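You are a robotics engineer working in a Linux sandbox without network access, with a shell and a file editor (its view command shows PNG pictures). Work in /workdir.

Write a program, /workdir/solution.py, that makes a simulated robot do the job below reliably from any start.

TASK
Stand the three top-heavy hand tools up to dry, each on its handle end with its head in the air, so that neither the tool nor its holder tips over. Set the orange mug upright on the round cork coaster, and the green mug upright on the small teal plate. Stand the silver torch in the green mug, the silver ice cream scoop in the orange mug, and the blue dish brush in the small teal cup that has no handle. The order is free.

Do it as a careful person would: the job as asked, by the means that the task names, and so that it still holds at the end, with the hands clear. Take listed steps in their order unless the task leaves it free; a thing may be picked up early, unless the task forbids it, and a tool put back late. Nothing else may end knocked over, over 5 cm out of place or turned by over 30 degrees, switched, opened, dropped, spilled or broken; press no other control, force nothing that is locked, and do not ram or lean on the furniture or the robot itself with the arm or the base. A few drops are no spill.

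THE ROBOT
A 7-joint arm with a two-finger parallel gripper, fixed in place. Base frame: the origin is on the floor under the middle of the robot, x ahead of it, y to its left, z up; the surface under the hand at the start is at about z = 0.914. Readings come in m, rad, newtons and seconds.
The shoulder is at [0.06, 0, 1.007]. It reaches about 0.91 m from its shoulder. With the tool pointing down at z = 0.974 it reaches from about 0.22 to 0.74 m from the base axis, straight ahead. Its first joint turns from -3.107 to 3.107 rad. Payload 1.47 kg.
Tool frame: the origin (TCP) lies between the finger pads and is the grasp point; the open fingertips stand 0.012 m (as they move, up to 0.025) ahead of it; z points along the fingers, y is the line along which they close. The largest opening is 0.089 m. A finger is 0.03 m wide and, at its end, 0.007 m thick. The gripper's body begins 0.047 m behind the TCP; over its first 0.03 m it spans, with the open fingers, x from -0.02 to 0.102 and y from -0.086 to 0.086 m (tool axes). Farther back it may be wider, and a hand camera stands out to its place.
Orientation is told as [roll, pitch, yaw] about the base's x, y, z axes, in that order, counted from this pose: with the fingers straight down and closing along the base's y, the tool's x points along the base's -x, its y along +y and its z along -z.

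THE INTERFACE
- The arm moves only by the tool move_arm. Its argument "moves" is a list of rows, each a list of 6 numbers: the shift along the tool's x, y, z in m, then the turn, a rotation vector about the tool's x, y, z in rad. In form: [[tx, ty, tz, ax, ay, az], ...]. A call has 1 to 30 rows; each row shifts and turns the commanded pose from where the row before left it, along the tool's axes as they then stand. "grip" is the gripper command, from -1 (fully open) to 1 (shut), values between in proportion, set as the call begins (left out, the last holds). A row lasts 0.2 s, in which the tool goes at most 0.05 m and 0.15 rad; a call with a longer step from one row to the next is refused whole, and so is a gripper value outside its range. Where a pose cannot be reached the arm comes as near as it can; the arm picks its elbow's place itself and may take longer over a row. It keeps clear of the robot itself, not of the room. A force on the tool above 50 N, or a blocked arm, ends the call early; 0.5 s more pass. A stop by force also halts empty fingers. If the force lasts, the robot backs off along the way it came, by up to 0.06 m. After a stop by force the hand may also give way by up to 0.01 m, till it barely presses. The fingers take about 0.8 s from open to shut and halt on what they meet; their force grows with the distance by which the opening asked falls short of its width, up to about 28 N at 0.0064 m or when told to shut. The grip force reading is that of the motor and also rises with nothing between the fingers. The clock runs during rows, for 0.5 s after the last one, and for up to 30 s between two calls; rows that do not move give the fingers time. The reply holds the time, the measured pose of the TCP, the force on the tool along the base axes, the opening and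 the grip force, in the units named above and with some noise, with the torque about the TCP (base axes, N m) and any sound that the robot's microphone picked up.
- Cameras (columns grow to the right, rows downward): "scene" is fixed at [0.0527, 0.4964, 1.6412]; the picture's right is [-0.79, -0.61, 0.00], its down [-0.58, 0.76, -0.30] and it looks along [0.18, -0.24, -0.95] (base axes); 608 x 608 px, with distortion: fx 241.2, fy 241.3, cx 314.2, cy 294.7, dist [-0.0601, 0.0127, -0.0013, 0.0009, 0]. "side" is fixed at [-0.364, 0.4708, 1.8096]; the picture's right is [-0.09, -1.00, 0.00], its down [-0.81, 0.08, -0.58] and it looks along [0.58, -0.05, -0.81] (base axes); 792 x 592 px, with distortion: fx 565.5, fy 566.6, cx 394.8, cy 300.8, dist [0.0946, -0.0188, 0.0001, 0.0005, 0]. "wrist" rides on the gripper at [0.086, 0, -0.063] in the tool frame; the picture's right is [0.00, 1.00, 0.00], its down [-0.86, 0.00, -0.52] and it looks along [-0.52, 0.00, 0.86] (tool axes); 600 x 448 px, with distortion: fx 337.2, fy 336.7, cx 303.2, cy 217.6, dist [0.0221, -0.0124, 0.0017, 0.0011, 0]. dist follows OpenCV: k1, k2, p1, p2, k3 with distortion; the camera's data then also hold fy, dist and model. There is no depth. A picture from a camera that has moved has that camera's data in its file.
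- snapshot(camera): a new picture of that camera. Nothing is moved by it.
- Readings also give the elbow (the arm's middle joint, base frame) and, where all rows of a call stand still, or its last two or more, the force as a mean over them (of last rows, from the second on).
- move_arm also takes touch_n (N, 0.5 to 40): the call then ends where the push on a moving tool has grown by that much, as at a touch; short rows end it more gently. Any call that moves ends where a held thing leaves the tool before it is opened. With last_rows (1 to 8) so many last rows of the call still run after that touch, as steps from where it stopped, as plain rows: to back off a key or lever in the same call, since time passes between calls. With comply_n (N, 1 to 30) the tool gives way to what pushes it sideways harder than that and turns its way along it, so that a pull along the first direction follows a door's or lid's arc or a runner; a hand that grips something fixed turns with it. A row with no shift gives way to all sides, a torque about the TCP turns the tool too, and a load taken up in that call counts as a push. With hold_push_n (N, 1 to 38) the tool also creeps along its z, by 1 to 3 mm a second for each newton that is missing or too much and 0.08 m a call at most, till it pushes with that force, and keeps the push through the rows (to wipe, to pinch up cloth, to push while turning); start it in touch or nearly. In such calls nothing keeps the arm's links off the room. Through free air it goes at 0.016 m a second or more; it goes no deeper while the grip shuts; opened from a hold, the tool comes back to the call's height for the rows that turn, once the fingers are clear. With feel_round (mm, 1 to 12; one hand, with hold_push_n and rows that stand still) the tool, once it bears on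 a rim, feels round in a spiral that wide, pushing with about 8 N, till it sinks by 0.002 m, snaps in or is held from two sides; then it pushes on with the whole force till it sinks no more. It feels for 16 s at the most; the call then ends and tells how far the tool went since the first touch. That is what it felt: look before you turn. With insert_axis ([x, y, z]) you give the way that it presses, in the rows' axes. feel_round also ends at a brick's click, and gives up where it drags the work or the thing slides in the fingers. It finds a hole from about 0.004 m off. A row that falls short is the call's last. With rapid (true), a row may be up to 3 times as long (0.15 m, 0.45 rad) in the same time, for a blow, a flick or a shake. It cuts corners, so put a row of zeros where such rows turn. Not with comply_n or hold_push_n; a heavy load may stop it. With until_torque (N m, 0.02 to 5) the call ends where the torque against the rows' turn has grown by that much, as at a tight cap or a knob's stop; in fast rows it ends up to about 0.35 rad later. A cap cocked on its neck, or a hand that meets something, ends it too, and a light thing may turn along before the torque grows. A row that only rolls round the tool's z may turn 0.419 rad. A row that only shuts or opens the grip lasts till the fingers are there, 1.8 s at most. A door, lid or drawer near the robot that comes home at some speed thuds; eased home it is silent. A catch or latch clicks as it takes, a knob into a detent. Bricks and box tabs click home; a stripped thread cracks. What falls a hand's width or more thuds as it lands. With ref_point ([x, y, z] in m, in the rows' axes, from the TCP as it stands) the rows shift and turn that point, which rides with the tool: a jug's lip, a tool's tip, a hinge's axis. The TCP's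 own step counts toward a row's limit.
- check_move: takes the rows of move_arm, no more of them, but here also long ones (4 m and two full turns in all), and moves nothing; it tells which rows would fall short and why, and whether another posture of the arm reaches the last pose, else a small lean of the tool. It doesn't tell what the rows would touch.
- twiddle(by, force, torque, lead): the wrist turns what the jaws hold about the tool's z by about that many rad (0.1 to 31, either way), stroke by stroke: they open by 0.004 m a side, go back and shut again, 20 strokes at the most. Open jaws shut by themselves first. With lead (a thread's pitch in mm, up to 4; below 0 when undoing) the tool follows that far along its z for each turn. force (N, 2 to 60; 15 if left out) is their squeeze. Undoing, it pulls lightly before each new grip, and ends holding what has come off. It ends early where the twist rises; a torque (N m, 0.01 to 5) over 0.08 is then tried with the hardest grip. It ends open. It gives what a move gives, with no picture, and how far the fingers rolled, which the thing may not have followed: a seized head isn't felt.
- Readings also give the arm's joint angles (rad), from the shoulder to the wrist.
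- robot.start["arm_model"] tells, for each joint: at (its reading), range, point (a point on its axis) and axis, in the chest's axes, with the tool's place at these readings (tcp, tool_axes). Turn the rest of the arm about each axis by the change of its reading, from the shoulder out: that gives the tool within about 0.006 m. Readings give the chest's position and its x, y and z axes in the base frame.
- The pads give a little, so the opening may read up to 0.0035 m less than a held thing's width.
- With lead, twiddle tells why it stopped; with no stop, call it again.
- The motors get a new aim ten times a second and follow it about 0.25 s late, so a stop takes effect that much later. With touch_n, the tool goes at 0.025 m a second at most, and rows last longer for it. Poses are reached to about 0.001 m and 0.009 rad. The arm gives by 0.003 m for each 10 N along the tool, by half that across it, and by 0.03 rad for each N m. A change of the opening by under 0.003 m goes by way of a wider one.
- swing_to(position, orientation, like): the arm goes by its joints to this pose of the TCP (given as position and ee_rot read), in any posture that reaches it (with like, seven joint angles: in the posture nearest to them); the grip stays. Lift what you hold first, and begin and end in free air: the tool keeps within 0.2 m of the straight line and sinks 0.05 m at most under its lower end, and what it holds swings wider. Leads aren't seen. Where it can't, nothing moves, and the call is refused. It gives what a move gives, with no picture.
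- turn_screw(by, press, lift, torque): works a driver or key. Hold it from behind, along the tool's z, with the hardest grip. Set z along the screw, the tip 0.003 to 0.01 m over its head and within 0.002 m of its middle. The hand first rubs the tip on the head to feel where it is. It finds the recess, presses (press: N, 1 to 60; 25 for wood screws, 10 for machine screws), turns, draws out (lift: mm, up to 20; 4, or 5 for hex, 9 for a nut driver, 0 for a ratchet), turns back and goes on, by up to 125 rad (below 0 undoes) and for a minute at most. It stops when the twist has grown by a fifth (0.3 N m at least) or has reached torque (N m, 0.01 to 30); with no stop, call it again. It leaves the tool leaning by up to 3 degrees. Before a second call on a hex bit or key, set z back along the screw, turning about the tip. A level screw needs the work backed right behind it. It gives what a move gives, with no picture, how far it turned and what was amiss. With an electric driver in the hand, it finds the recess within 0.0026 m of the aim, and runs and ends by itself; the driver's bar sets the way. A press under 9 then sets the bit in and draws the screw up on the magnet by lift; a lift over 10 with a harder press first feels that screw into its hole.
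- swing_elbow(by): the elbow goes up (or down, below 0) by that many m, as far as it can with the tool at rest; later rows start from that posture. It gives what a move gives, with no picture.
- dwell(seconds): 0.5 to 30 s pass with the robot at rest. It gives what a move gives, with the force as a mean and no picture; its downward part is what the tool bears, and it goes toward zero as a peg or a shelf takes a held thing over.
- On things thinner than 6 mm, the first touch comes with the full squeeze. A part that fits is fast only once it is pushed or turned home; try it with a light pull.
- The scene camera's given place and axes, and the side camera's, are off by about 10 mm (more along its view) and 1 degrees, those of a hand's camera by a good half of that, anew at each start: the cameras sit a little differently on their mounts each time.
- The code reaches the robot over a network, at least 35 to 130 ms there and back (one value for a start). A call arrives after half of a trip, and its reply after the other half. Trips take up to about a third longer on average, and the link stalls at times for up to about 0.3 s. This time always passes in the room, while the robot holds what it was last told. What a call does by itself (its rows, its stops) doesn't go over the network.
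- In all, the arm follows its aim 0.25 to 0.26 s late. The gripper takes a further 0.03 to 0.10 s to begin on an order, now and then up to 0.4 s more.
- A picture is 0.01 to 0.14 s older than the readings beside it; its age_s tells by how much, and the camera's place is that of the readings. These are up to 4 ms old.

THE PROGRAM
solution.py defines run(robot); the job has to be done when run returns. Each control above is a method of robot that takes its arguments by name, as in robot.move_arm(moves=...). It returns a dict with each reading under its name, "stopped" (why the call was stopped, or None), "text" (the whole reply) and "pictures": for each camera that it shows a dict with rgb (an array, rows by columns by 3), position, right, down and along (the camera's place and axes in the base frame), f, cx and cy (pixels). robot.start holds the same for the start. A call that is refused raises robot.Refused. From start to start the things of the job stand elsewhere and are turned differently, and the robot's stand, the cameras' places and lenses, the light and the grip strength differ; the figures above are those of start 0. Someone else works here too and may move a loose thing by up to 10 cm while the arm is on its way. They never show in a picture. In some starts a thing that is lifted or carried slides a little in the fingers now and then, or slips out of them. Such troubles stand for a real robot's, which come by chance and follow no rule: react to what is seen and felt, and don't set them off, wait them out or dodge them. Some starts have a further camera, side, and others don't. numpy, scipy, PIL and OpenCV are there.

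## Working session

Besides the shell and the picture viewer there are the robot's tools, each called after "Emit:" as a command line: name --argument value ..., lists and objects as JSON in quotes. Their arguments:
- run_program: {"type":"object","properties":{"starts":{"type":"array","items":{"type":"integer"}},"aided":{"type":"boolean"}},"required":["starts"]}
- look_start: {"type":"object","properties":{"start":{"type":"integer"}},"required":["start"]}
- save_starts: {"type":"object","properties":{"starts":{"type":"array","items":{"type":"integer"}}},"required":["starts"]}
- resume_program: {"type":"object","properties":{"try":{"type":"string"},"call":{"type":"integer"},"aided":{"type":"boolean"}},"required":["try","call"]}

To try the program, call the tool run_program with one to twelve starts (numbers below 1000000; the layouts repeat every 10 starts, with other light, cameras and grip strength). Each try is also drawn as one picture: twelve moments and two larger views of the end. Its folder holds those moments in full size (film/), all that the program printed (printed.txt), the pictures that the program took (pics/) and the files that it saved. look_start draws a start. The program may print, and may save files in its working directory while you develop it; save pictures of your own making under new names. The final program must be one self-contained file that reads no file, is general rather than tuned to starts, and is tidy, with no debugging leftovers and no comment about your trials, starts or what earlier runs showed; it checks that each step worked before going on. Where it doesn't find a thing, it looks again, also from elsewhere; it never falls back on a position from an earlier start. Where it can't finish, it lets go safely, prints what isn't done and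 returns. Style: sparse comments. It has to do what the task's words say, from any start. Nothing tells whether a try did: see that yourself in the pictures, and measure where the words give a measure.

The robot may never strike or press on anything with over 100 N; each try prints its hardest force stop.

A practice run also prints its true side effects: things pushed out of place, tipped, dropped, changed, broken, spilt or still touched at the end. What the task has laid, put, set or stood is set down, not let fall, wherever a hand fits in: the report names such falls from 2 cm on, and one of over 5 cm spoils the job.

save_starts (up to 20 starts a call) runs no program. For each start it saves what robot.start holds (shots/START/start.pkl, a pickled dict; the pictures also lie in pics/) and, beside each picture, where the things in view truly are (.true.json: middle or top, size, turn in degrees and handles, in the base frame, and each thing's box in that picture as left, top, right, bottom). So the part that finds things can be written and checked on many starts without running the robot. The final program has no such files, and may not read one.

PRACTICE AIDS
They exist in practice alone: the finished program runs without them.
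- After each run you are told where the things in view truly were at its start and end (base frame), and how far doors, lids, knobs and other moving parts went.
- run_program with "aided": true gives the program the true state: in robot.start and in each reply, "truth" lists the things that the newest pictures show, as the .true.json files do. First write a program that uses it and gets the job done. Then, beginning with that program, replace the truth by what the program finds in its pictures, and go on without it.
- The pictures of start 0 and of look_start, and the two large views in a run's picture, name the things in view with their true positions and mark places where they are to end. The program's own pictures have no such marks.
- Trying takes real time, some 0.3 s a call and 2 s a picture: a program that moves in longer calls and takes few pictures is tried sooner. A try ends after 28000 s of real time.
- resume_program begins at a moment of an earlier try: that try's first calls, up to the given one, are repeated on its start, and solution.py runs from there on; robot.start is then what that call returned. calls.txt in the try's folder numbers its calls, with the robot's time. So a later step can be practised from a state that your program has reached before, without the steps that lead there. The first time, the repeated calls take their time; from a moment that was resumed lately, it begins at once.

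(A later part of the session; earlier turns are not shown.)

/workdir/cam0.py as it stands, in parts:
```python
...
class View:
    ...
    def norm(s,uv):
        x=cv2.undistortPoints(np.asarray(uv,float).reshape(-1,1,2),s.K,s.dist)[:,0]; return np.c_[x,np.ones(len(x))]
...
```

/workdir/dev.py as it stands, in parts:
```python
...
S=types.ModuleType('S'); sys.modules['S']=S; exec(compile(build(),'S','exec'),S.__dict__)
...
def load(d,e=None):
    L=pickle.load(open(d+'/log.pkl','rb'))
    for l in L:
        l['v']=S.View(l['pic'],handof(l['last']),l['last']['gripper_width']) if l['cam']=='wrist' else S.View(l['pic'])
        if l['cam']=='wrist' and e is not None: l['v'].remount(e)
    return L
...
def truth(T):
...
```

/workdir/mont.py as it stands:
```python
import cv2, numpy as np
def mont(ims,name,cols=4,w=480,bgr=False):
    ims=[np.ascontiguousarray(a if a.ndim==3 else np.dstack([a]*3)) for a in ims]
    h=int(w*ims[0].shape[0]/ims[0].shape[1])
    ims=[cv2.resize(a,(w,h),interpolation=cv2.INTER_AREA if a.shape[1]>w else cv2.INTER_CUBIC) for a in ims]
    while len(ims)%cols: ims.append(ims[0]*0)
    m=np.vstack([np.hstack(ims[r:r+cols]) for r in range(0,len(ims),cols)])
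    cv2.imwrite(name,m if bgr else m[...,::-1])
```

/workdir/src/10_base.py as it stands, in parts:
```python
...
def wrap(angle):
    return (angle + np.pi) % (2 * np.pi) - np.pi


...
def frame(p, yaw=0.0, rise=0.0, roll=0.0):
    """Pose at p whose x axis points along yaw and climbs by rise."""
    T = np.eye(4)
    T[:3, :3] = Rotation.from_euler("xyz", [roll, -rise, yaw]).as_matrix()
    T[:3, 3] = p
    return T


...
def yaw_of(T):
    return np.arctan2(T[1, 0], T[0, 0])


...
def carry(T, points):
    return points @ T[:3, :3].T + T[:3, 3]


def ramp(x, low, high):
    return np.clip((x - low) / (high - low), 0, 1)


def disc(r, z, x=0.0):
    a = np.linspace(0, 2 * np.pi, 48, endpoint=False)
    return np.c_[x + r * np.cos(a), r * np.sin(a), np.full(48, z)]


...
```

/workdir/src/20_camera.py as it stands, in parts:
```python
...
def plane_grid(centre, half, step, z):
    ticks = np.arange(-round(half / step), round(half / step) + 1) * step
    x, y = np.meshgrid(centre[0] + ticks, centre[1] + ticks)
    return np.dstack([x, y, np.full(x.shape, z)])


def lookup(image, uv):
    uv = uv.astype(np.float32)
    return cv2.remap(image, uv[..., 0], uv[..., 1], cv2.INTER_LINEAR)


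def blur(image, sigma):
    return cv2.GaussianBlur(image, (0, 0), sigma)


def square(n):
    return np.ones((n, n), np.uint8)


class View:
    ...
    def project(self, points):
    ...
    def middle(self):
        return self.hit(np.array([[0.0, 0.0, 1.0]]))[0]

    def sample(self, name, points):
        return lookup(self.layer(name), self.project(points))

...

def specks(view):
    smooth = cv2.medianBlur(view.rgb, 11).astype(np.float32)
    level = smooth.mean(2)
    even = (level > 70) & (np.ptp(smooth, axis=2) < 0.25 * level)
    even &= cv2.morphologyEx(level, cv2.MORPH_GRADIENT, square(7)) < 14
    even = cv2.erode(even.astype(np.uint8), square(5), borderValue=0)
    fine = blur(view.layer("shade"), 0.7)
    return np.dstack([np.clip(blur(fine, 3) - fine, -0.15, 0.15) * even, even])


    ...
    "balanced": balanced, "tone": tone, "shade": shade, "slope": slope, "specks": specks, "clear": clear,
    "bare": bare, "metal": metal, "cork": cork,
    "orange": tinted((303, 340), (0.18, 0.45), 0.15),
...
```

View /workdir/v/a.png

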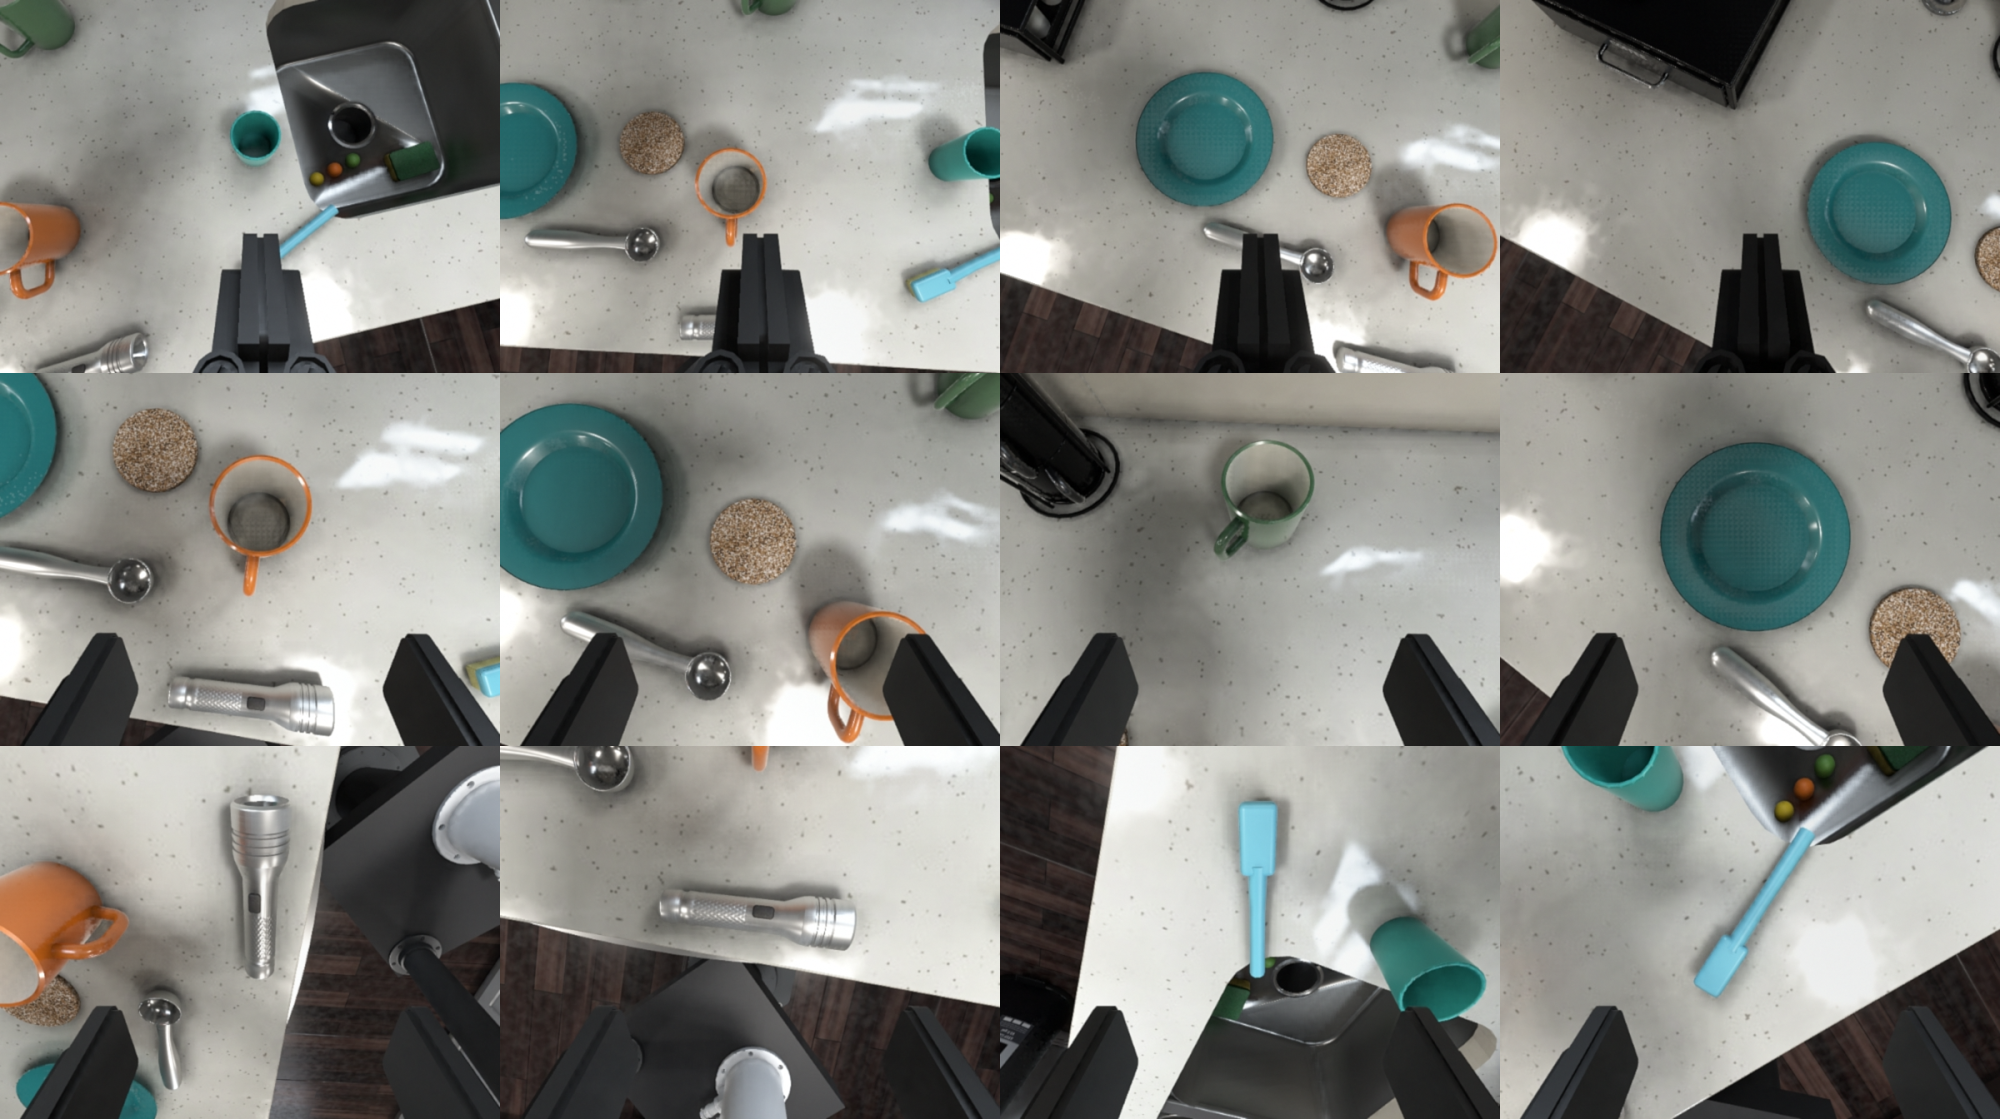

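View /workdir/start0/pics/000_side.png

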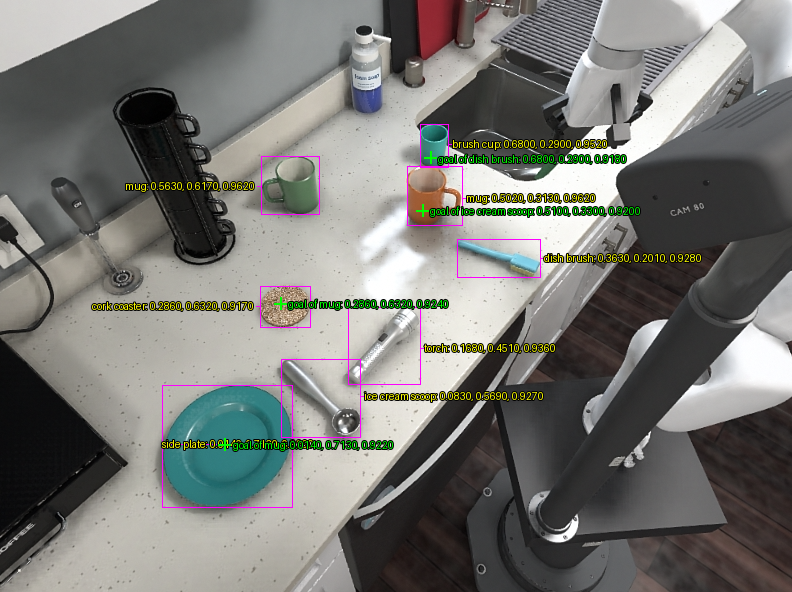

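```bash
cd /workdir; cat > src/30_finding.py <<'EOF'


# ---------------------------------------------------------------- finding things

@dataclass
class Sighting:
    pose: np.ndarray
    match: float           # share of the visible outline that lies on an edge of the right kind
    seen: float            # share of the outline that is visible

    @property
    def merit(self):
        return self.match * (0.5 + 0.5 * self.seen)


def silhouettes(view, parts, T):
    """Each convex part's outline as a loop of points in the room."""
    placed = [carry(T, part) for part in parts]
    return [p[cv2.convexHull(view.project(p).astype(np.float32), returnPoints=False)[:, 0]] for p in placed]


def covered(view, loops, uv, grow=0.0):
    """Which picture points lie inside any of the loops."""
    result = np.zeros(uv.shape[:-1], bool)
    for loop in loops:
        corners = view.project(loop)
        sides = np.roll(corners, -1, 0) - corners
        inward = sides[:, ::-1] * [-1, 1] / (np.linalg.norm(sides, axis=1, keepdims=True) + 1e-9)
        result |= (uv @ inward.T - (corners * inward).sum(1) > -grow - 1e-6).all(-1)
    return result


def outline(view, shape, T):
    """Points on a thing's edges, and the normals in the picture that lead away from its colour."""
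    hulls = silhouettes(view, shape.parts, T)
    rings = silhouettes(view, [ring for ring, _ in shape.rings], T)
    points, normals = [], []
    for loop, sign in zip(hulls + rings, [1] * len(hulls) + [sign for _, sign in shape.rings]):
        closed = np.vstack([loop, loop[:1]])
        sides = np.diff(view.project(closed), axis=0)
        length = np.r_[0, np.cumsum(np.linalg.norm(sides, axis=1))]
        at = np.arange(0, length[-1], max(view.K[0, 0] * 0.0025 / np.linalg.norm(loop[0] - view.p), length[-1] / 200))
        p = np.stack([np.interp(at, length, closed[:, k]) for k in range(3)], 1)
        n = sides[np.searchsorted(length, at, "right") - 1][:, ::-1] * [sign, -sign]
        keep = np.ones(len(p), bool)
        if any(loop is hull for hull in hulls):
            keep = ~covered(view, [hull for hull in hulls if hull is not loop], view.project(p), 0.5)
        points.append(p[keep])
        normals.append(n[keep] / np.linalg.norm(n[keep], axis=1, keepdims=True))
    return np.vstack(points), np.vstack(normals)


def edge_profiles(view, colour, uv, normals, offsets):
    """How much of an edge there is at each offset along each normal."""
    at = uv[:, None] + normals[:, None] * offsets[:, None]
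    if colour == "metal":
        slopes = lookup(view.layer("slope"), at)
        across = np.abs((slopes * normals[:, None]).sum(-1))
        along = np.abs((slopes * normals[:, None, ::-1] * [1, -1]).sum(-1))
        return np.sqrt(ramp(across - along, 0.003, 0.05))
    layer, step = view.layer(colour), normals[:, None] * (2.5 if colour == "cork" else 1.5)
    return np.clip(lookup(layer, at - step) - lookup(layer, at + step), 0, 1)


def nudge(pivot, change):
    """The motion by change (shift and turn) in the axes of pivot."""
    M = np.eye(4)
    M[:3, :3], M[:3, 3] = Rotation.from_rotvec(change[3:]).as_matrix(), change[:3]
    return pivot @ M @ np.linalg.inv(pivot)


def fit_outline(view, shape, T, pivot, spans):
    """Move T within spans (shifts and turns about pivot) till the outline lies on the picture's edges."""
    ways = np.diag(spans)[np.flatnonzero(spans)]
    ticks = np.array(list(itertools.product(np.linspace(-1, 1, 13), repeat=len(ways))))
    for scale in (1, 0.35, 0.1):
        points, normals = outline(view, shape, T)
        uv = view.project(points)
        rates = np.stack([((view.project(carry(nudge(pivot, way * 0.01), points)) - uv) * normals).sum(1)
                          for way in ways], 1) * 100 * scale
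        reach = int(min(np.abs(rates).sum(1).max(), 150)) + 4
        offsets = np.arange(-2 * reach, 2 * reach + 1) / 2
        visible = lookup(view.layer("clear"), uv[:, None] + normals[:, None] * offsets[:, None])
        edges = edge_profiles(view, shape.colour, uv, normals, offsets) * visible
        smooth = gaussian_filter1d(edges, max(np.abs(rates).mean() / 5, 1), axis=1)
        index = np.clip(np.rint(2 * (rates @ ticks.T + reach)).astype(int), 0, 4 * reach)
        best = (np.take_along_axis(smooth, index, 1).mean(0) - 0.002 * (ticks ** 2).sum(1)).argmax()
        T = nudge(pivot, scale * ticks[best] @ ways) @ T
    near = np.abs(np.arange(len(offsets)) - index[:, best, None]) <= 2
    shown = (visible * near).max(1) > 0.5
    found = np.clip(1.6 * (edges * near).max(1), 0, 1)
    return Sighting(T, float(found[shown].sum() / max(shown.sum(), 1)), float(shown.mean()))


def resting(name, p, yaw=0.0, floor=TOP):
    height, rise = SHAPES[name].rest
    return frame([p[0], p[1], floor + height], yaw, rise)


def middle_of(name, T):
    return carry(T, np.array([0.09 if name in TOOLS else 0.0, 0, 0]))


def template(name, yaw, step):
    """A thing from above: positive where its colour is, negative beside that."""
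    shape = SHAPES[name]
    n = int(((shape.radius or 0.1) + 0.02) / step)
    inside = np.zeros((2 * n + 1, 2 * n + 1), np.uint8)
    if name in MUGS:
        r = np.hypot(*np.mgrid[-n:n + 1, -n:n + 1]) * step
        inside, beside = np.abs(r - 0.0385) < 0.002, np.abs(r - 0.03) < 0.004
    else:
        T = frame(np.zeros(3), yaw)
        for part in shape.parts:
            xy = (carry(T, part) - middle_of(name, T))[:, :2] / step + n
            cv2.fillConvexPoly(inside, cv2.convexHull(np.rint(xy * 16).astype(np.int32)), 1, shift=4)
        gap = cv2.distanceTransform(1 - inside, cv2.DIST_L2, 3) * step
        beside = (gap > 0.004) & (gap < 0.015)
    return (inside / inside.sum() - 0.8 * beside / beside.sum()).astype(np.float32)


def guesses(view, name, centre, half, floor, count=4):
    """Rough poses at which the view, spread out flat, looks like the thing."""
    shape, step = SHAPES[name], 0.003 if name in TOOLS else 0.002
    grid = plane_grid(centre, half + 0.12, step, floor + shape.height)
    flat = view.sample(shape.colour, grid) * view.sample("clear", grid)
    if shape.colour == "metal":
        flat = blur(flat, 0.7) * view.sample("pale", grid)
    yaws = np.linspace(0, 2 * np.pi, 48, endpoint=False) if name in TOOLS else [0.0]
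    scores = np.stack([cv2.filter2D(flat, -1, template(name, yaw, step), borderType=cv2.BORDER_CONSTANT)
                       for yaw in yaws])
    scores[:, np.hypot(*(grid[..., :2] - centre[:2]).transpose(2, 0, 1)) > half] = 0
    for _ in range(count):
        k, i, j = np.unravel_index(scores.argmax(), scores.shape)
        if scores[k, i, j] < 0.12:
            return
        yield resting(name, grid[i, j] - middle_of(name, frame(np.zeros(3), yaws[k])), yaws[k], floor)
        alike = np.abs(wrap(np.array(yaws) - yaws[k])) < 0.6
        scores[alike[:, None, None] & (np.linalg.norm(grid - grid[i, j], axis=2) < 0.04)] = 0


def settle(view, name, T, span=0.012):
    """Fit a thing that rests on a level face, starting from pose T."""
    spans = [span, span, 0, 0, 0, 0.12 if name in TOOLS else 0]
    sighting = fit_outline(view, SHAPES[name], T, frame(middle_of(name, T), yaw_of(T)), spans)
    if SHAPES[name].colour == "metal":
        sighting.match *= looks_silver(view, name, sighting.pose)
    return sighting


def looks_silver(view, name, T):
    points, normals = outline(view, SHAPES[name], T)
    around = (view.project(points) + 7 * normals)[None]
    core = view.project(carry(T, SHAPES[name].spheres[:, :3]))[None]

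    def mean(values, uv):
        return np.average(lookup(values, uv), weights=lookup(view.layer("clear"), uv) + 1e-6)

    return float(ramp(mean(view.layer("bare"), around), 0.3, 0.6) * ramp(mean(view.layer("bare"), core), 0.2, 0.5))


def sightings(view, name, centre=None, half=0.36, floor=TOP):
    centre = view.middle() if centre is None else centre
    return [settle(view, name, T) for T in guesses(view, name, centre, half, floor)]


def handle_yaw(views, name, T):
    """The turn of a mug that puts its handle where the views show its colour."""
    shape, yaws = SHAPES[name], np.linspace(-np.pi, np.pi, 120, endpoint=False)
    handles = np.stack([carry(frame(T[:3, 3], yaw), shape.spheres[:, :3]) for yaw in yaws])
    votes = np.zeros(len(yaws))
    for view in views:
        body = silhouettes(view, [np.vstack([disc(0.04, 0), disc(0.04, 0.095)])], T)
        free = ~covered(view, body, view.project(handles), 3) * view.sample("clear", handles)
        votes += (free * (view.sample(shape.colour, handles) - 0.4)).sum(1)
    return yaws[gaussian_filter1d(votes, 1, mode="wrap").argmax()]
EOF
python - <<'EOF'
import re
s=open('/workdir/src/20_camera.py').read()
s=s.replace('''def specks(view):''','''def pale(view):
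    """Where bare counter is all round."""
    return ramp(blur(view.layer("bare"), 14), 0.45, 0.7)


def specks(view):''').replace('"bare": bare,','"bare": bare, "pale": pale,')
open('/workdir/src/20_camera.py','w').write(s)
EOF
cat > t2.py <<'EOF'
from dev import *
E=pickle.load(open('E.pkl','rb'))
names=list(S.SHAPES)
rec=[]
t0=time.time()
for st in map(int,sys.argv[1:]):
    L=load(f'runs/003_start{st}',E[st])
    TR={}
    for l in L: TR.update(truth(l['truth']))
    for i,l in enumerate(L):
        if l['cam']!='wrist': continue
        v=l['v']
        tr=dict(TR); tr.update(truth(l['truth']))
        for n in names:
            T=tr[n]
            p,_=S.outline(v,S.SHAPES[n],T); vis=(v.sample('clear',p[None])>0.5).mean()
            ss=S.sightings(v,n)
            out=[]
            for s in ss:
                d=S.middle_of(n,s.pose)-S.middle_of(n,T); dy=S.wrap(S.yaw_of(s.pose)-S.yaw_of(T)) if n in S.TOOLS else 0
                out.append((s.match,s.seen,d[0],d[1],dy,s.pose))
            rec.append((st,i,l['tag'],n,vis,out,T))
        v.layers={}
print(time.time()-t0)
pickle.dump(rec,open(f'/tmp/rec{sys.argv[1]}.pkl','wb'))
EOF
cat > t3.py <<'EOF'
import pickle,numpy as np,glob
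rec=sum([pickle.load(open(f,'rb')) for f in glob.glob('/tmp/rec*.pkl')],[])
for n in dict.fromkeys(r[3] for r in rec):
    good=[];bad=[];miss=[]
    for st,i,tag,nm,vis,out,T in rec:
        if nm!=n: continue
        ok=[o for o in out if np.hypot(o[2],o[3])<0.012 and abs(o[4])<0.2]
        if ok and vis>0.7: good.append(max(ok,key=lambda o:o[0])[:5]+(st,i))
        elif vis>0.7: miss.append((st,i,round(vis,2)))
        bad+=[(round(o[0],2),round(o[1],2),st,i,round(np.hypot(o[2],o[3]),3)) for o in out if not(np.hypot(o[2],o[3])<0.012 and abs(o[4])<0.2) and o[1]>0.6]
    g=np.array(good); e=np.hypot(g[:,2],g[:,3])*1000
    print(n,len(g),'match',np.percentile(g[:,0],[0,5,25,50]).round(2),'err',np.percentile(e,[50,90,100]).round(1),'yaw',np.abs(g[:,4]).max().round(3))
    print('   low',[(round(a[0],2),a[5],a[6]) for a in sorted(good)[:4]]); print('   miss',miss); print('   bad',sorted(bad)[::-1][:5])
EOF
export OMP_NUM_THREADS=1 OPENBLAS_NUM_THREADS=1; python t2.py 0 1 2 3 4 & python t2.py 5 6 7 8 9; wait; python t3.py | sed 's/np.float64//g'
```

```text
Traceback (most recent call last):
  File "/workdir/t2.py", line 17, in <module>
    ss=S.sightings(v,n)
  File "S", line 537, in sightings
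  File "S", line 518, in settle
  File "S", line 450, in fit_outline
  File "S", line 417, in outline
IndexError: index 48 is out of bounds for axis 0 with size 48
Traceback (most recent call last):
  File "/workdir/t2.py", line 17, in <module>
    ss=S.sightings(v,n)
  File "S", line 537, in sightings
  File "S", line 518, in settle
  File "S", line 450, in fit_outline
  File "S", line 417, in outline
IndexError: index 48 is out of bounds for axis 0 with size 48
```

```bash
cd /workdir; python - <<'EOF'
s=open('/workdir/src/30_finding.py').read()
s=s.replace('''        at = np.arange(0, length[-1], max(view.K[0, 0] * 0.0025 / np.linalg.norm(loop[0] - view.p), length[-1] / 200))
''','''        at = np.linspace(0, length[-1], int(np.clip(length[-1] / 3, 8, 200)), endpoint=False)
''').replace('''        n = sides[np.searchsorted(length, at, "right") - 1][:, ::-1] * [sign, -sign]
''','''        n = sides[np.searchsorted(length[:-1], at, "right") - 1][:, ::-1] * [sign, -sign] + 1e-9
''')
open('/workdir/src/30_finding.py','w').write(s)
EOF
export OMP_NUM_THREADS=1 OPENBLAS_NUM_THREADS=1; python t2.py 0 1 2 3 4 & python t2.py 5 6 7 8 9; wait; python t3.py | sed 's/np.float64//g'
```

```text
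387.83219361305237
orange mug 18 match [0.9  0.92 0.95 0.98] err [1.3 1.9 3. ] yaw 0.0
   low [(0.9, 6, 0), (0.93, 8, 0), (0.94, 7, 1), (0.95, 9, 1)]
   miss []
   bad [(0.34, 0.7, 6, 2, (0.075)), (0.26, 0.8, 7, 1, (0.076)), (0.24, 1.0, 9, 2, (0.076)), (0.22, 0.66, 6, 9, (0.17)), (0.21, 1.0, 7, 1, (0.075))]
green mug 12 match [0.86 0.88 0.93 0.94] err [1.2 2.4 3.1] yaw 0.0
   low [(0.86, 5, 0), (0.9, 7, 0), (0.93, 6, 0), (0.93, 5, 1)]
   miss []
   bad [(0.29, 1.0, 9, 0, (0.548)), (0.26, 1.0, 5, 13, (0.344)), (0.25, 1.0, 7, 13, (0.306)), (0.24, 1.0, 5, 0, (0.079)), (0.23, 1.0, 8, 1, (0.112))]
teal cup 20 match [0.68 0.88 0.97 0.99] err [1.1 2.2 2.5] yaw 0.0
   low [(0.68, 5, 11), (0.89, 6, 6), (0.93, 8, 5), (0.94, 5, 7)]
   miss []
   bad [(0.43, 0.74, 7, 15, (0.569)), (0.35, 0.86, 6, 0, (0.022)), (0.35, 0.63, 8, 3, (0.541)), (0.34, 1.0, 9, 2, (0.787)), (0.33, 1.0, 8, 15, (0.454))]
teal plate 20 match [0.34 0.92 1.   1.  ] err [1.5 3.3 4.7] yaw 0.0
   low [(0.34, 8, 14), (0.95, 9, 14), (0.99, 9, 3), (1.0, 8, 3)]
   miss []
   bad [(0.23, 0.64, 9, 1, (0.863)), (0.22, 0.74, 8, 0, (0.449)), (0.2, 0.68, 5, 9, (0.033)), (0.2, 0.65, 6, 0, (0.489)), (0.19, 1.0, 9, 14, (0.029))]
cork coaster 23 match [1. 1. 1. 1.] err [1.1 2.4 3.7] yaw 0.0
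   low [(1.0, 6, 13), (1.0, 9, 7), (1.0, 9, 11), (1.0, 7, 3)]
   miss []
   bad [(0.78, 1.0, 6, 0, (0.174)), (0.56, 1.0, 6, 0, (0.224)), (0.39, 0.63, 8, 7, (0.138)), (0.35, 0.82, 6, 1, (0.219)), (0.29, 0.63, 6, 12, (0.18))]
torch 18 match [0.75 0.77 0.84 0.87] err [ 4.2 10.3 10.8] yaw 0.077
   low [(0.75, 6, 10), (0.77, 6, 9), (0.79, 5, 10), (0.82, 9, 10)]
   miss [(5, 5, (0.71)), (7, 9, (1.0)), (7, 15, (0.83)), (8, 10, (1.0)), (8, 14, (0.72))]
   bad [(0.97, 0.71, 7, 2, (0.149)), (0.96, 0.93, 6, 1, (0.134)), (0.93, 0.71, 9, 5, (0.07)), (0.91, 1.0, 7, 10, (0.141)), (0.91, 1.0, 5, 3, (0.097))]
ice cream scoop 22 match [0.85 0.87 0.9  0.94] err [ 4.6  8.7 10.5] yaw 0.111
   low [(0.85, 9, 10), (0.87, 5, 10), (0.87, 7, 9), (0.87, 6, 15)]
   miss [(5, 2, (0.79)), (6, 3, (0.99)), (8, 1, (1.0)), (8, 3, (0.89)), (8, 8, (0.85)), (8, 9, (0.78)), (9, 1, (0.75))]
   bad [(0.9, 1.0, 9, 1, (0.091)), (0.9, 0.91, 8, 3, (0.015)), (0.87, 0.89, 5, 2, (0.013)), (0.86, 0.94, 8, 8, (0.016)), (0.86, 0.77, 8, 9, (0.013))]
dish brush 20 match [0.99 0.99 1.   1.  ] err [0.9 1.4 1.9] yaw 0.01
   low [(0.99, 5, 0), (0.99, 9, 12), (1.0, 8, 11), (1.0, 8, 1)]
   miss []
   bad [(0.67, 1.0, 5, 1, (0.019)), (0.66, 0.76, 6, 5, (0.035)), (0.66, 0.66, 7, 1, (0.011)), (0.61, 0.61, 6, 0, (0.007)), (0.6, 1.0, 7, 12, (0.024))]Traceback (most recent call last):
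  File "/workdir/t2.py", line 16, in <module>
    p,_=S.outline(v,S.SHAPES[n],T); vis=(v.sample('clear',p[None])>0.5).mean()
                                         ~~~~~~~~^^^^^^^^^^^^^^^^^
  File "S", line 230, in sample
  File "S", line 177, in lookup
cv2.error: OpenCV(4.12.0) /io/opencv/modules/imgproc/src/imgwarp.cpp:1703: error: (-215:Assertion failed) !_map1.empty() in function 'remap'
```

```bash
cd /workdir; cat > t1.py <<'EOF'
from dev import *
E=pickle.load(open('E.pkl','rb'))
ims=[]
for st in (1,5,6,7,8,9):
    L=load(f'runs/003_start{st}',E[st])
    for l in L:
        if l['tag'] in('top torch','top ice cream scoop'):
            n=l['tag'][4:]; v=l['v']; T=truth(l['truth'])[n]
            s,w=np.meshgrid(np.arange(-0.02,0.215,0.0005),np.arange(-0.04,0.04,0.0005))
            G=S.carry(T,np.dstack([s,w,0*s]))
            im=S.lookup(v.rgb,v.project(G))
            p,_=S.outline(v,S.SHAPES[n],T)
            # ray to plane z=0 of the tool
            Ti=np.linalg.inv(T); q=S.carry(Ti,p); c=S.carry(Ti,v.p); q=c+(q-c)*(c[2]/(c[2]-q[:,2]))[:,None]
            for a in q[::2]: cv2.circle(im,(int(round((a[0]+0.02)/0.0005)),int(round((a[1]+0.04)/0.0005))),0,(255,0,0),-1)
            ims.append(im)
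            sl=v.layer('slope'); ims.append(np.dstack([(S.lookup(np.hypot(sl[...,0],sl[...,1]),v.project(G))*4000).clip(0,255).astype(np.uint8)]*3))
mont(ims,'v/a.png',cols=4,w=470)
EOF
python t1.py
```

```text
(no output)
```

View /workdir/v/a.png

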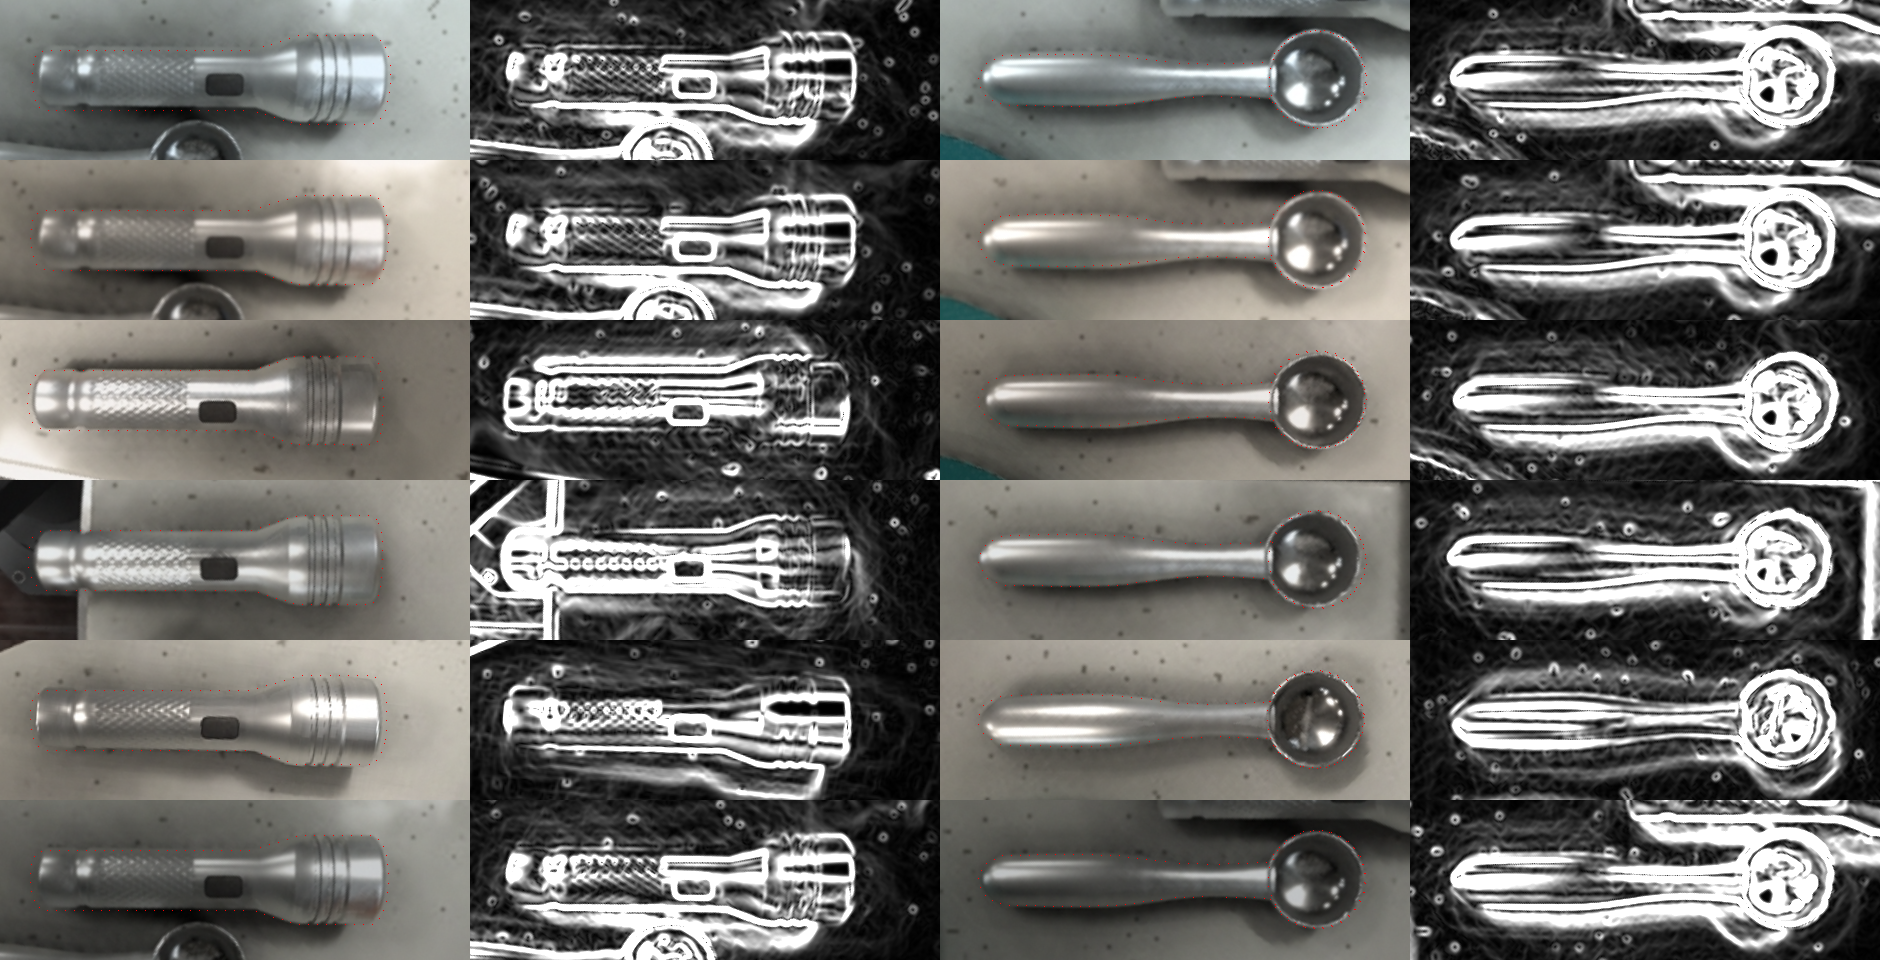

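```bash
cd /workdir; cat > t1.py <<'EOF'
from dev import *
E=pickle.load(open('E.pkl','rb'))
ims=[]
for st in range(10):
    L=load(f'runs/003_start{st}',E[st])
    TR={}
    for l in L: TR.update(truth(l['truth']))
    for n in (S.TORCH,S.SCOOP):
        T=TR[n]
        sc=[l['v'].sample('clear',S.carry(T,S.SHAPES[n].spheres[None,:,:3])).mean()+0.01*np.linalg.norm(l['v'].p-T[:3,3]) for l in L[:4]]
        v=L[int(np.argmax(sc))]['v']
        s,w=np.meshgrid(np.arange(-0.02,0.215,0.0005),np.arange(-0.04,0.04,0.0005))
        G=S.carry(T,np.dstack([s,w,0*s]))
        ims.append(S.lookup(v.rgb,v.project(G)))
        sh=v.layer('shade')
        a=S.blur(sh,0.8); d=np.abs(a-S.blur(sh,1.6))
        ims.append(np.dstack([(np.sqrt(S.lookup(S.blur(d,0.7),v.project(G))/0.04)*255).clip(0,255).astype(np.uint8)]*3))
mont(ims,'v/a.png',cols=4,w=400)
EOF
python t1.py
```

```text
(no output)
```

View /workdir/v/a.png

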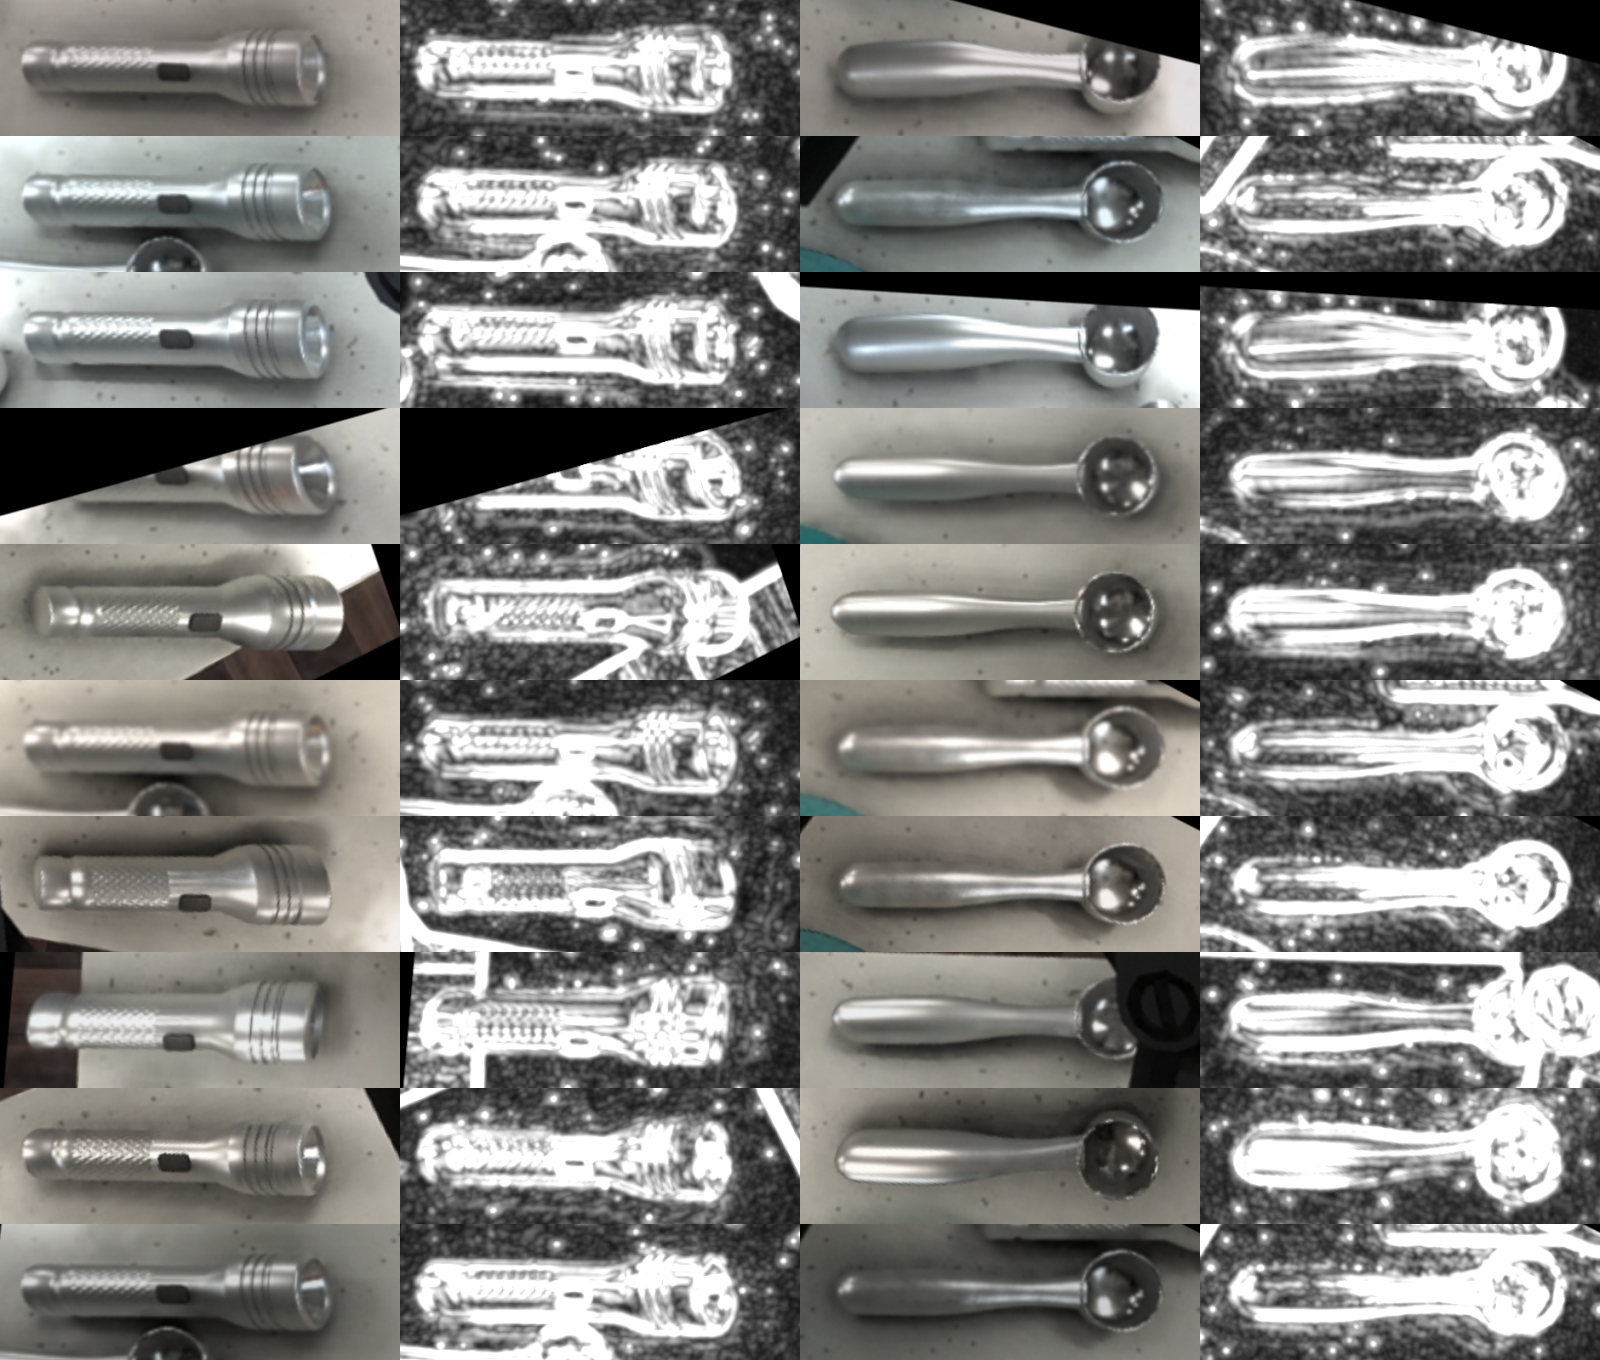

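```bash
cd /workdir; cat > t1.py <<'EOF'
from dev import *
from S import *
E=pickle.load(open('E.pkl','rb'))
def metal(view):
    _, saturation, _ = cv2.split(view.layer("tone"))
    even = cv2.morphologyEx(blur(view.layer("shade"),0.6), cv2.MORPH_CLOSE, square(5))
    busy = blur(np.abs(blur(even, 0.7) - blur(even, 1.6)), 1.0)
    grain = np.median(busy[view.layer("bare") > 0.5])
    print(round(grain,4),end=' ')
    coloured = cv2.dilate(ramp(blur(saturation, 1), 0.12, 0.25), square(7))
    return cv2.morphologyEx(ramp(busy, 2*grain, 2*grain+0.004), cv2.MORPH_CLOSE, square(5)) * (1 - coloured)
ims=[]
for st in (0,1,4,6,7,9):
    L=load(f'runs/003_start{st}',E[st])
    for l in L:
        if l['tag'] in('survey1','survey2','top torch','hover ice cream scoop'):
            v=l['v']; m=metal(v)*v.layer('clear')
            ims.append((np.dstack([m,m,m])*160+v.rgb*0.37).astype(np.uint8))
mont(ims,'v/a.png',cols=6,w=330)
EOF
python t1.py
```

```text
0.0009 0.001 0.0011 0.0013 0.0009 0.0009 0.0013 0.0013 0.001 0.001 0.0014 0.0015 0.0011 0.001 0.0012 0.0014 0.001 0.0009 0.0016 0.0017 0.0009 0.0011 0.0014 0.0014 
```

View /workdir/v/a.png

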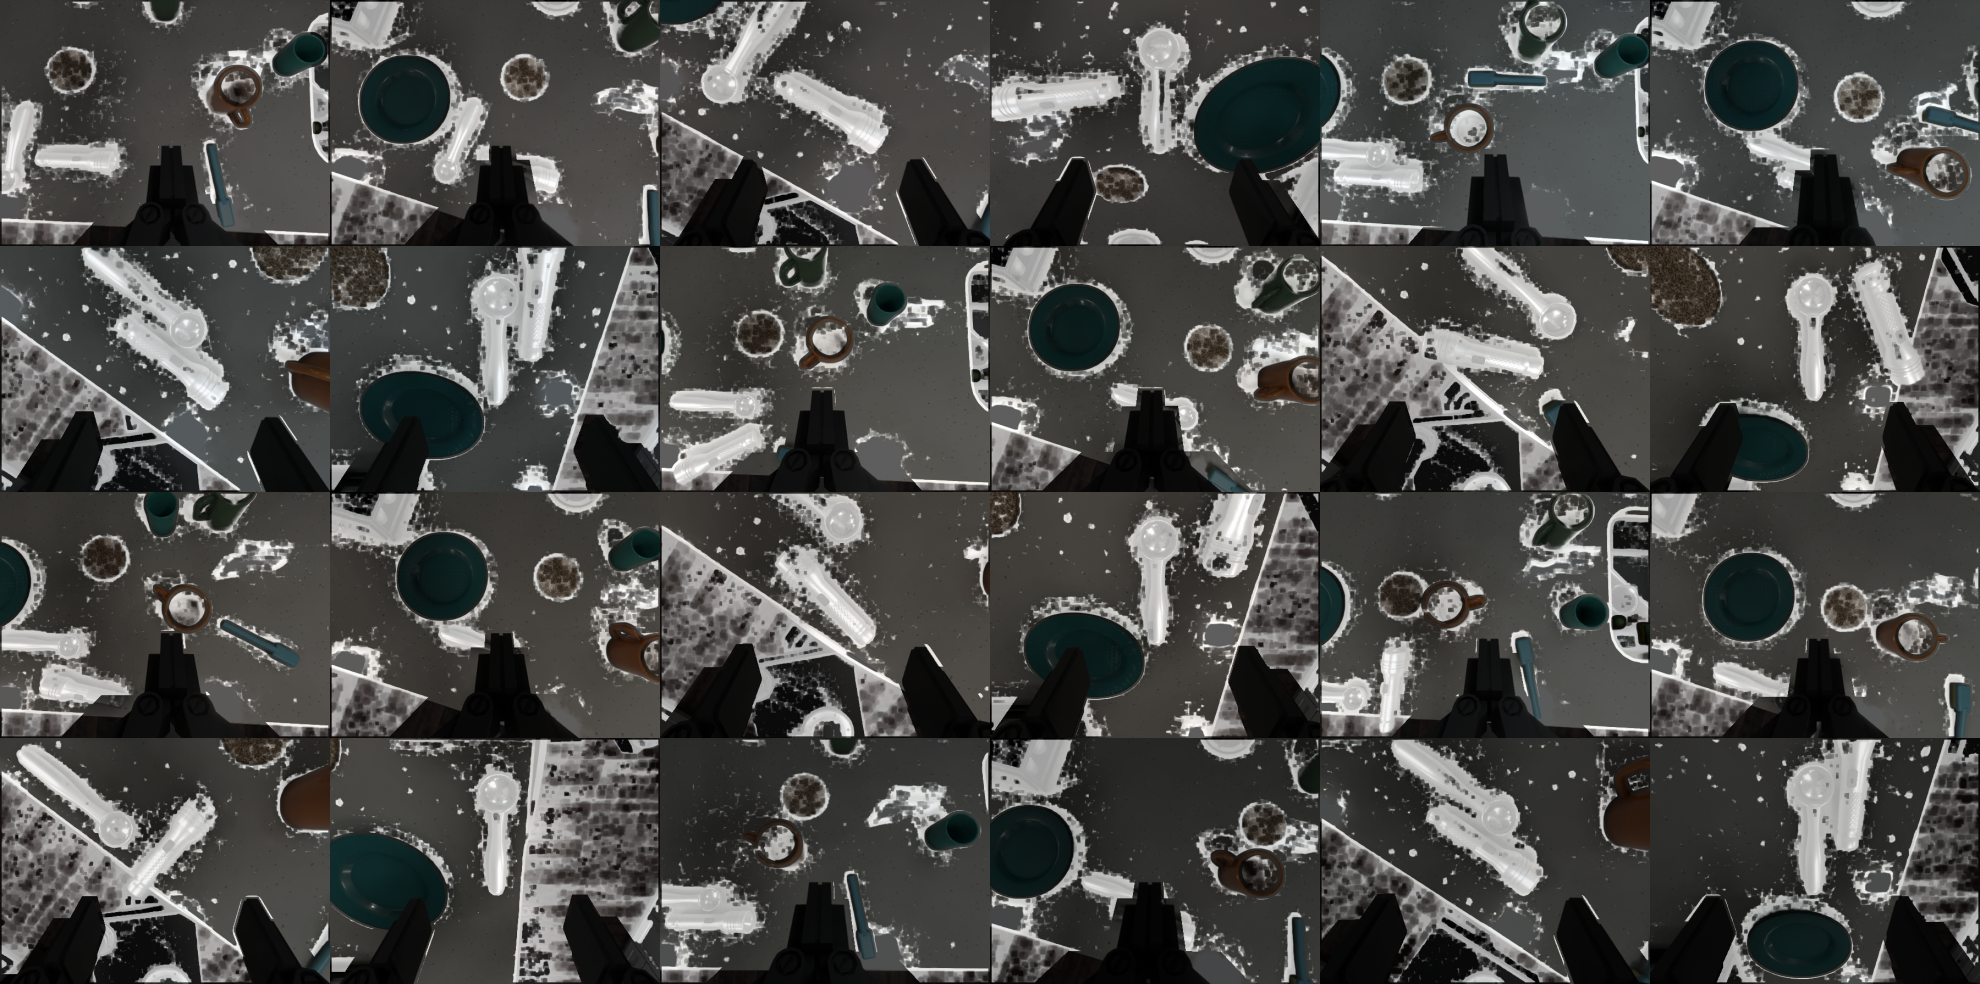

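```bash
cd /workdir; cat > t1.py <<'EOF'
from dev import *
from S import *
E=pickle.load(open('E.pkl','rb'))
acc={}
cases=[]
for st in range(10):
    L=load(f'runs/003_start{st}',E[st])
    TR={}
    for l in L: TR.update(truth(l['truth']))
    for l in L:
        if l['cam']!='wrist': continue
        v=l['v']
        for n in (TORCH,SCOOP):
            T=TR[n]
            if v.sample('clear',carry(T,SHAPES[n].spheres[None,:,:3])).mean()<0.95: continue
            cases.append((st,l['tag'],n,l['pic'],v.hand,v.width,E[st],T))
            if n==TORCH and l['tag'][-5:]=='torch':
                s,a=np.meshgrid(np.arange(-0.005,0.175,0.00025),np.linspace(-1.3,1.3,140))
                r=np.interp(s,[0.106,0.128],[0.015,0.022])
                G=carry(T,np.dstack([s,r*np.sin(a),r*np.cos(a)]))
                acc.setdefault(l['tag'],[]).append(lookup(v.rgb,v.project(G)))
pickle.dump(cases,open('/tmp/cases.pkl','wb')); print(len(cases))
ims=[np.mean(a,0).astype(np.uint8) for a in acc.values()]+acc['hover torch'][:6]
for im in ims[:2]:
    for s in np.arange(0,0.17,0.01): im[:8,int((s+0.005)/0.00025)]=(255,0,0)
    p=im[30:110].mean((0,2)); 
    from scipy.signal import find_peaks
    print((find_peaks(-p,prominence=4)[0]*0.00025-0.005).round(4))
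mont(ims,'v/a.png',cols=2,w=720)
EOF
python t1.py
```

```text
89
[0.0023 0.019  0.0248 0.0862 0.122  0.1335 0.1395 0.1455 0.1485 0.1682]
[0.0028 0.0165 0.0312 0.069  0.0898 0.1258 0.1358 0.1417 0.148  0.165 ]
```

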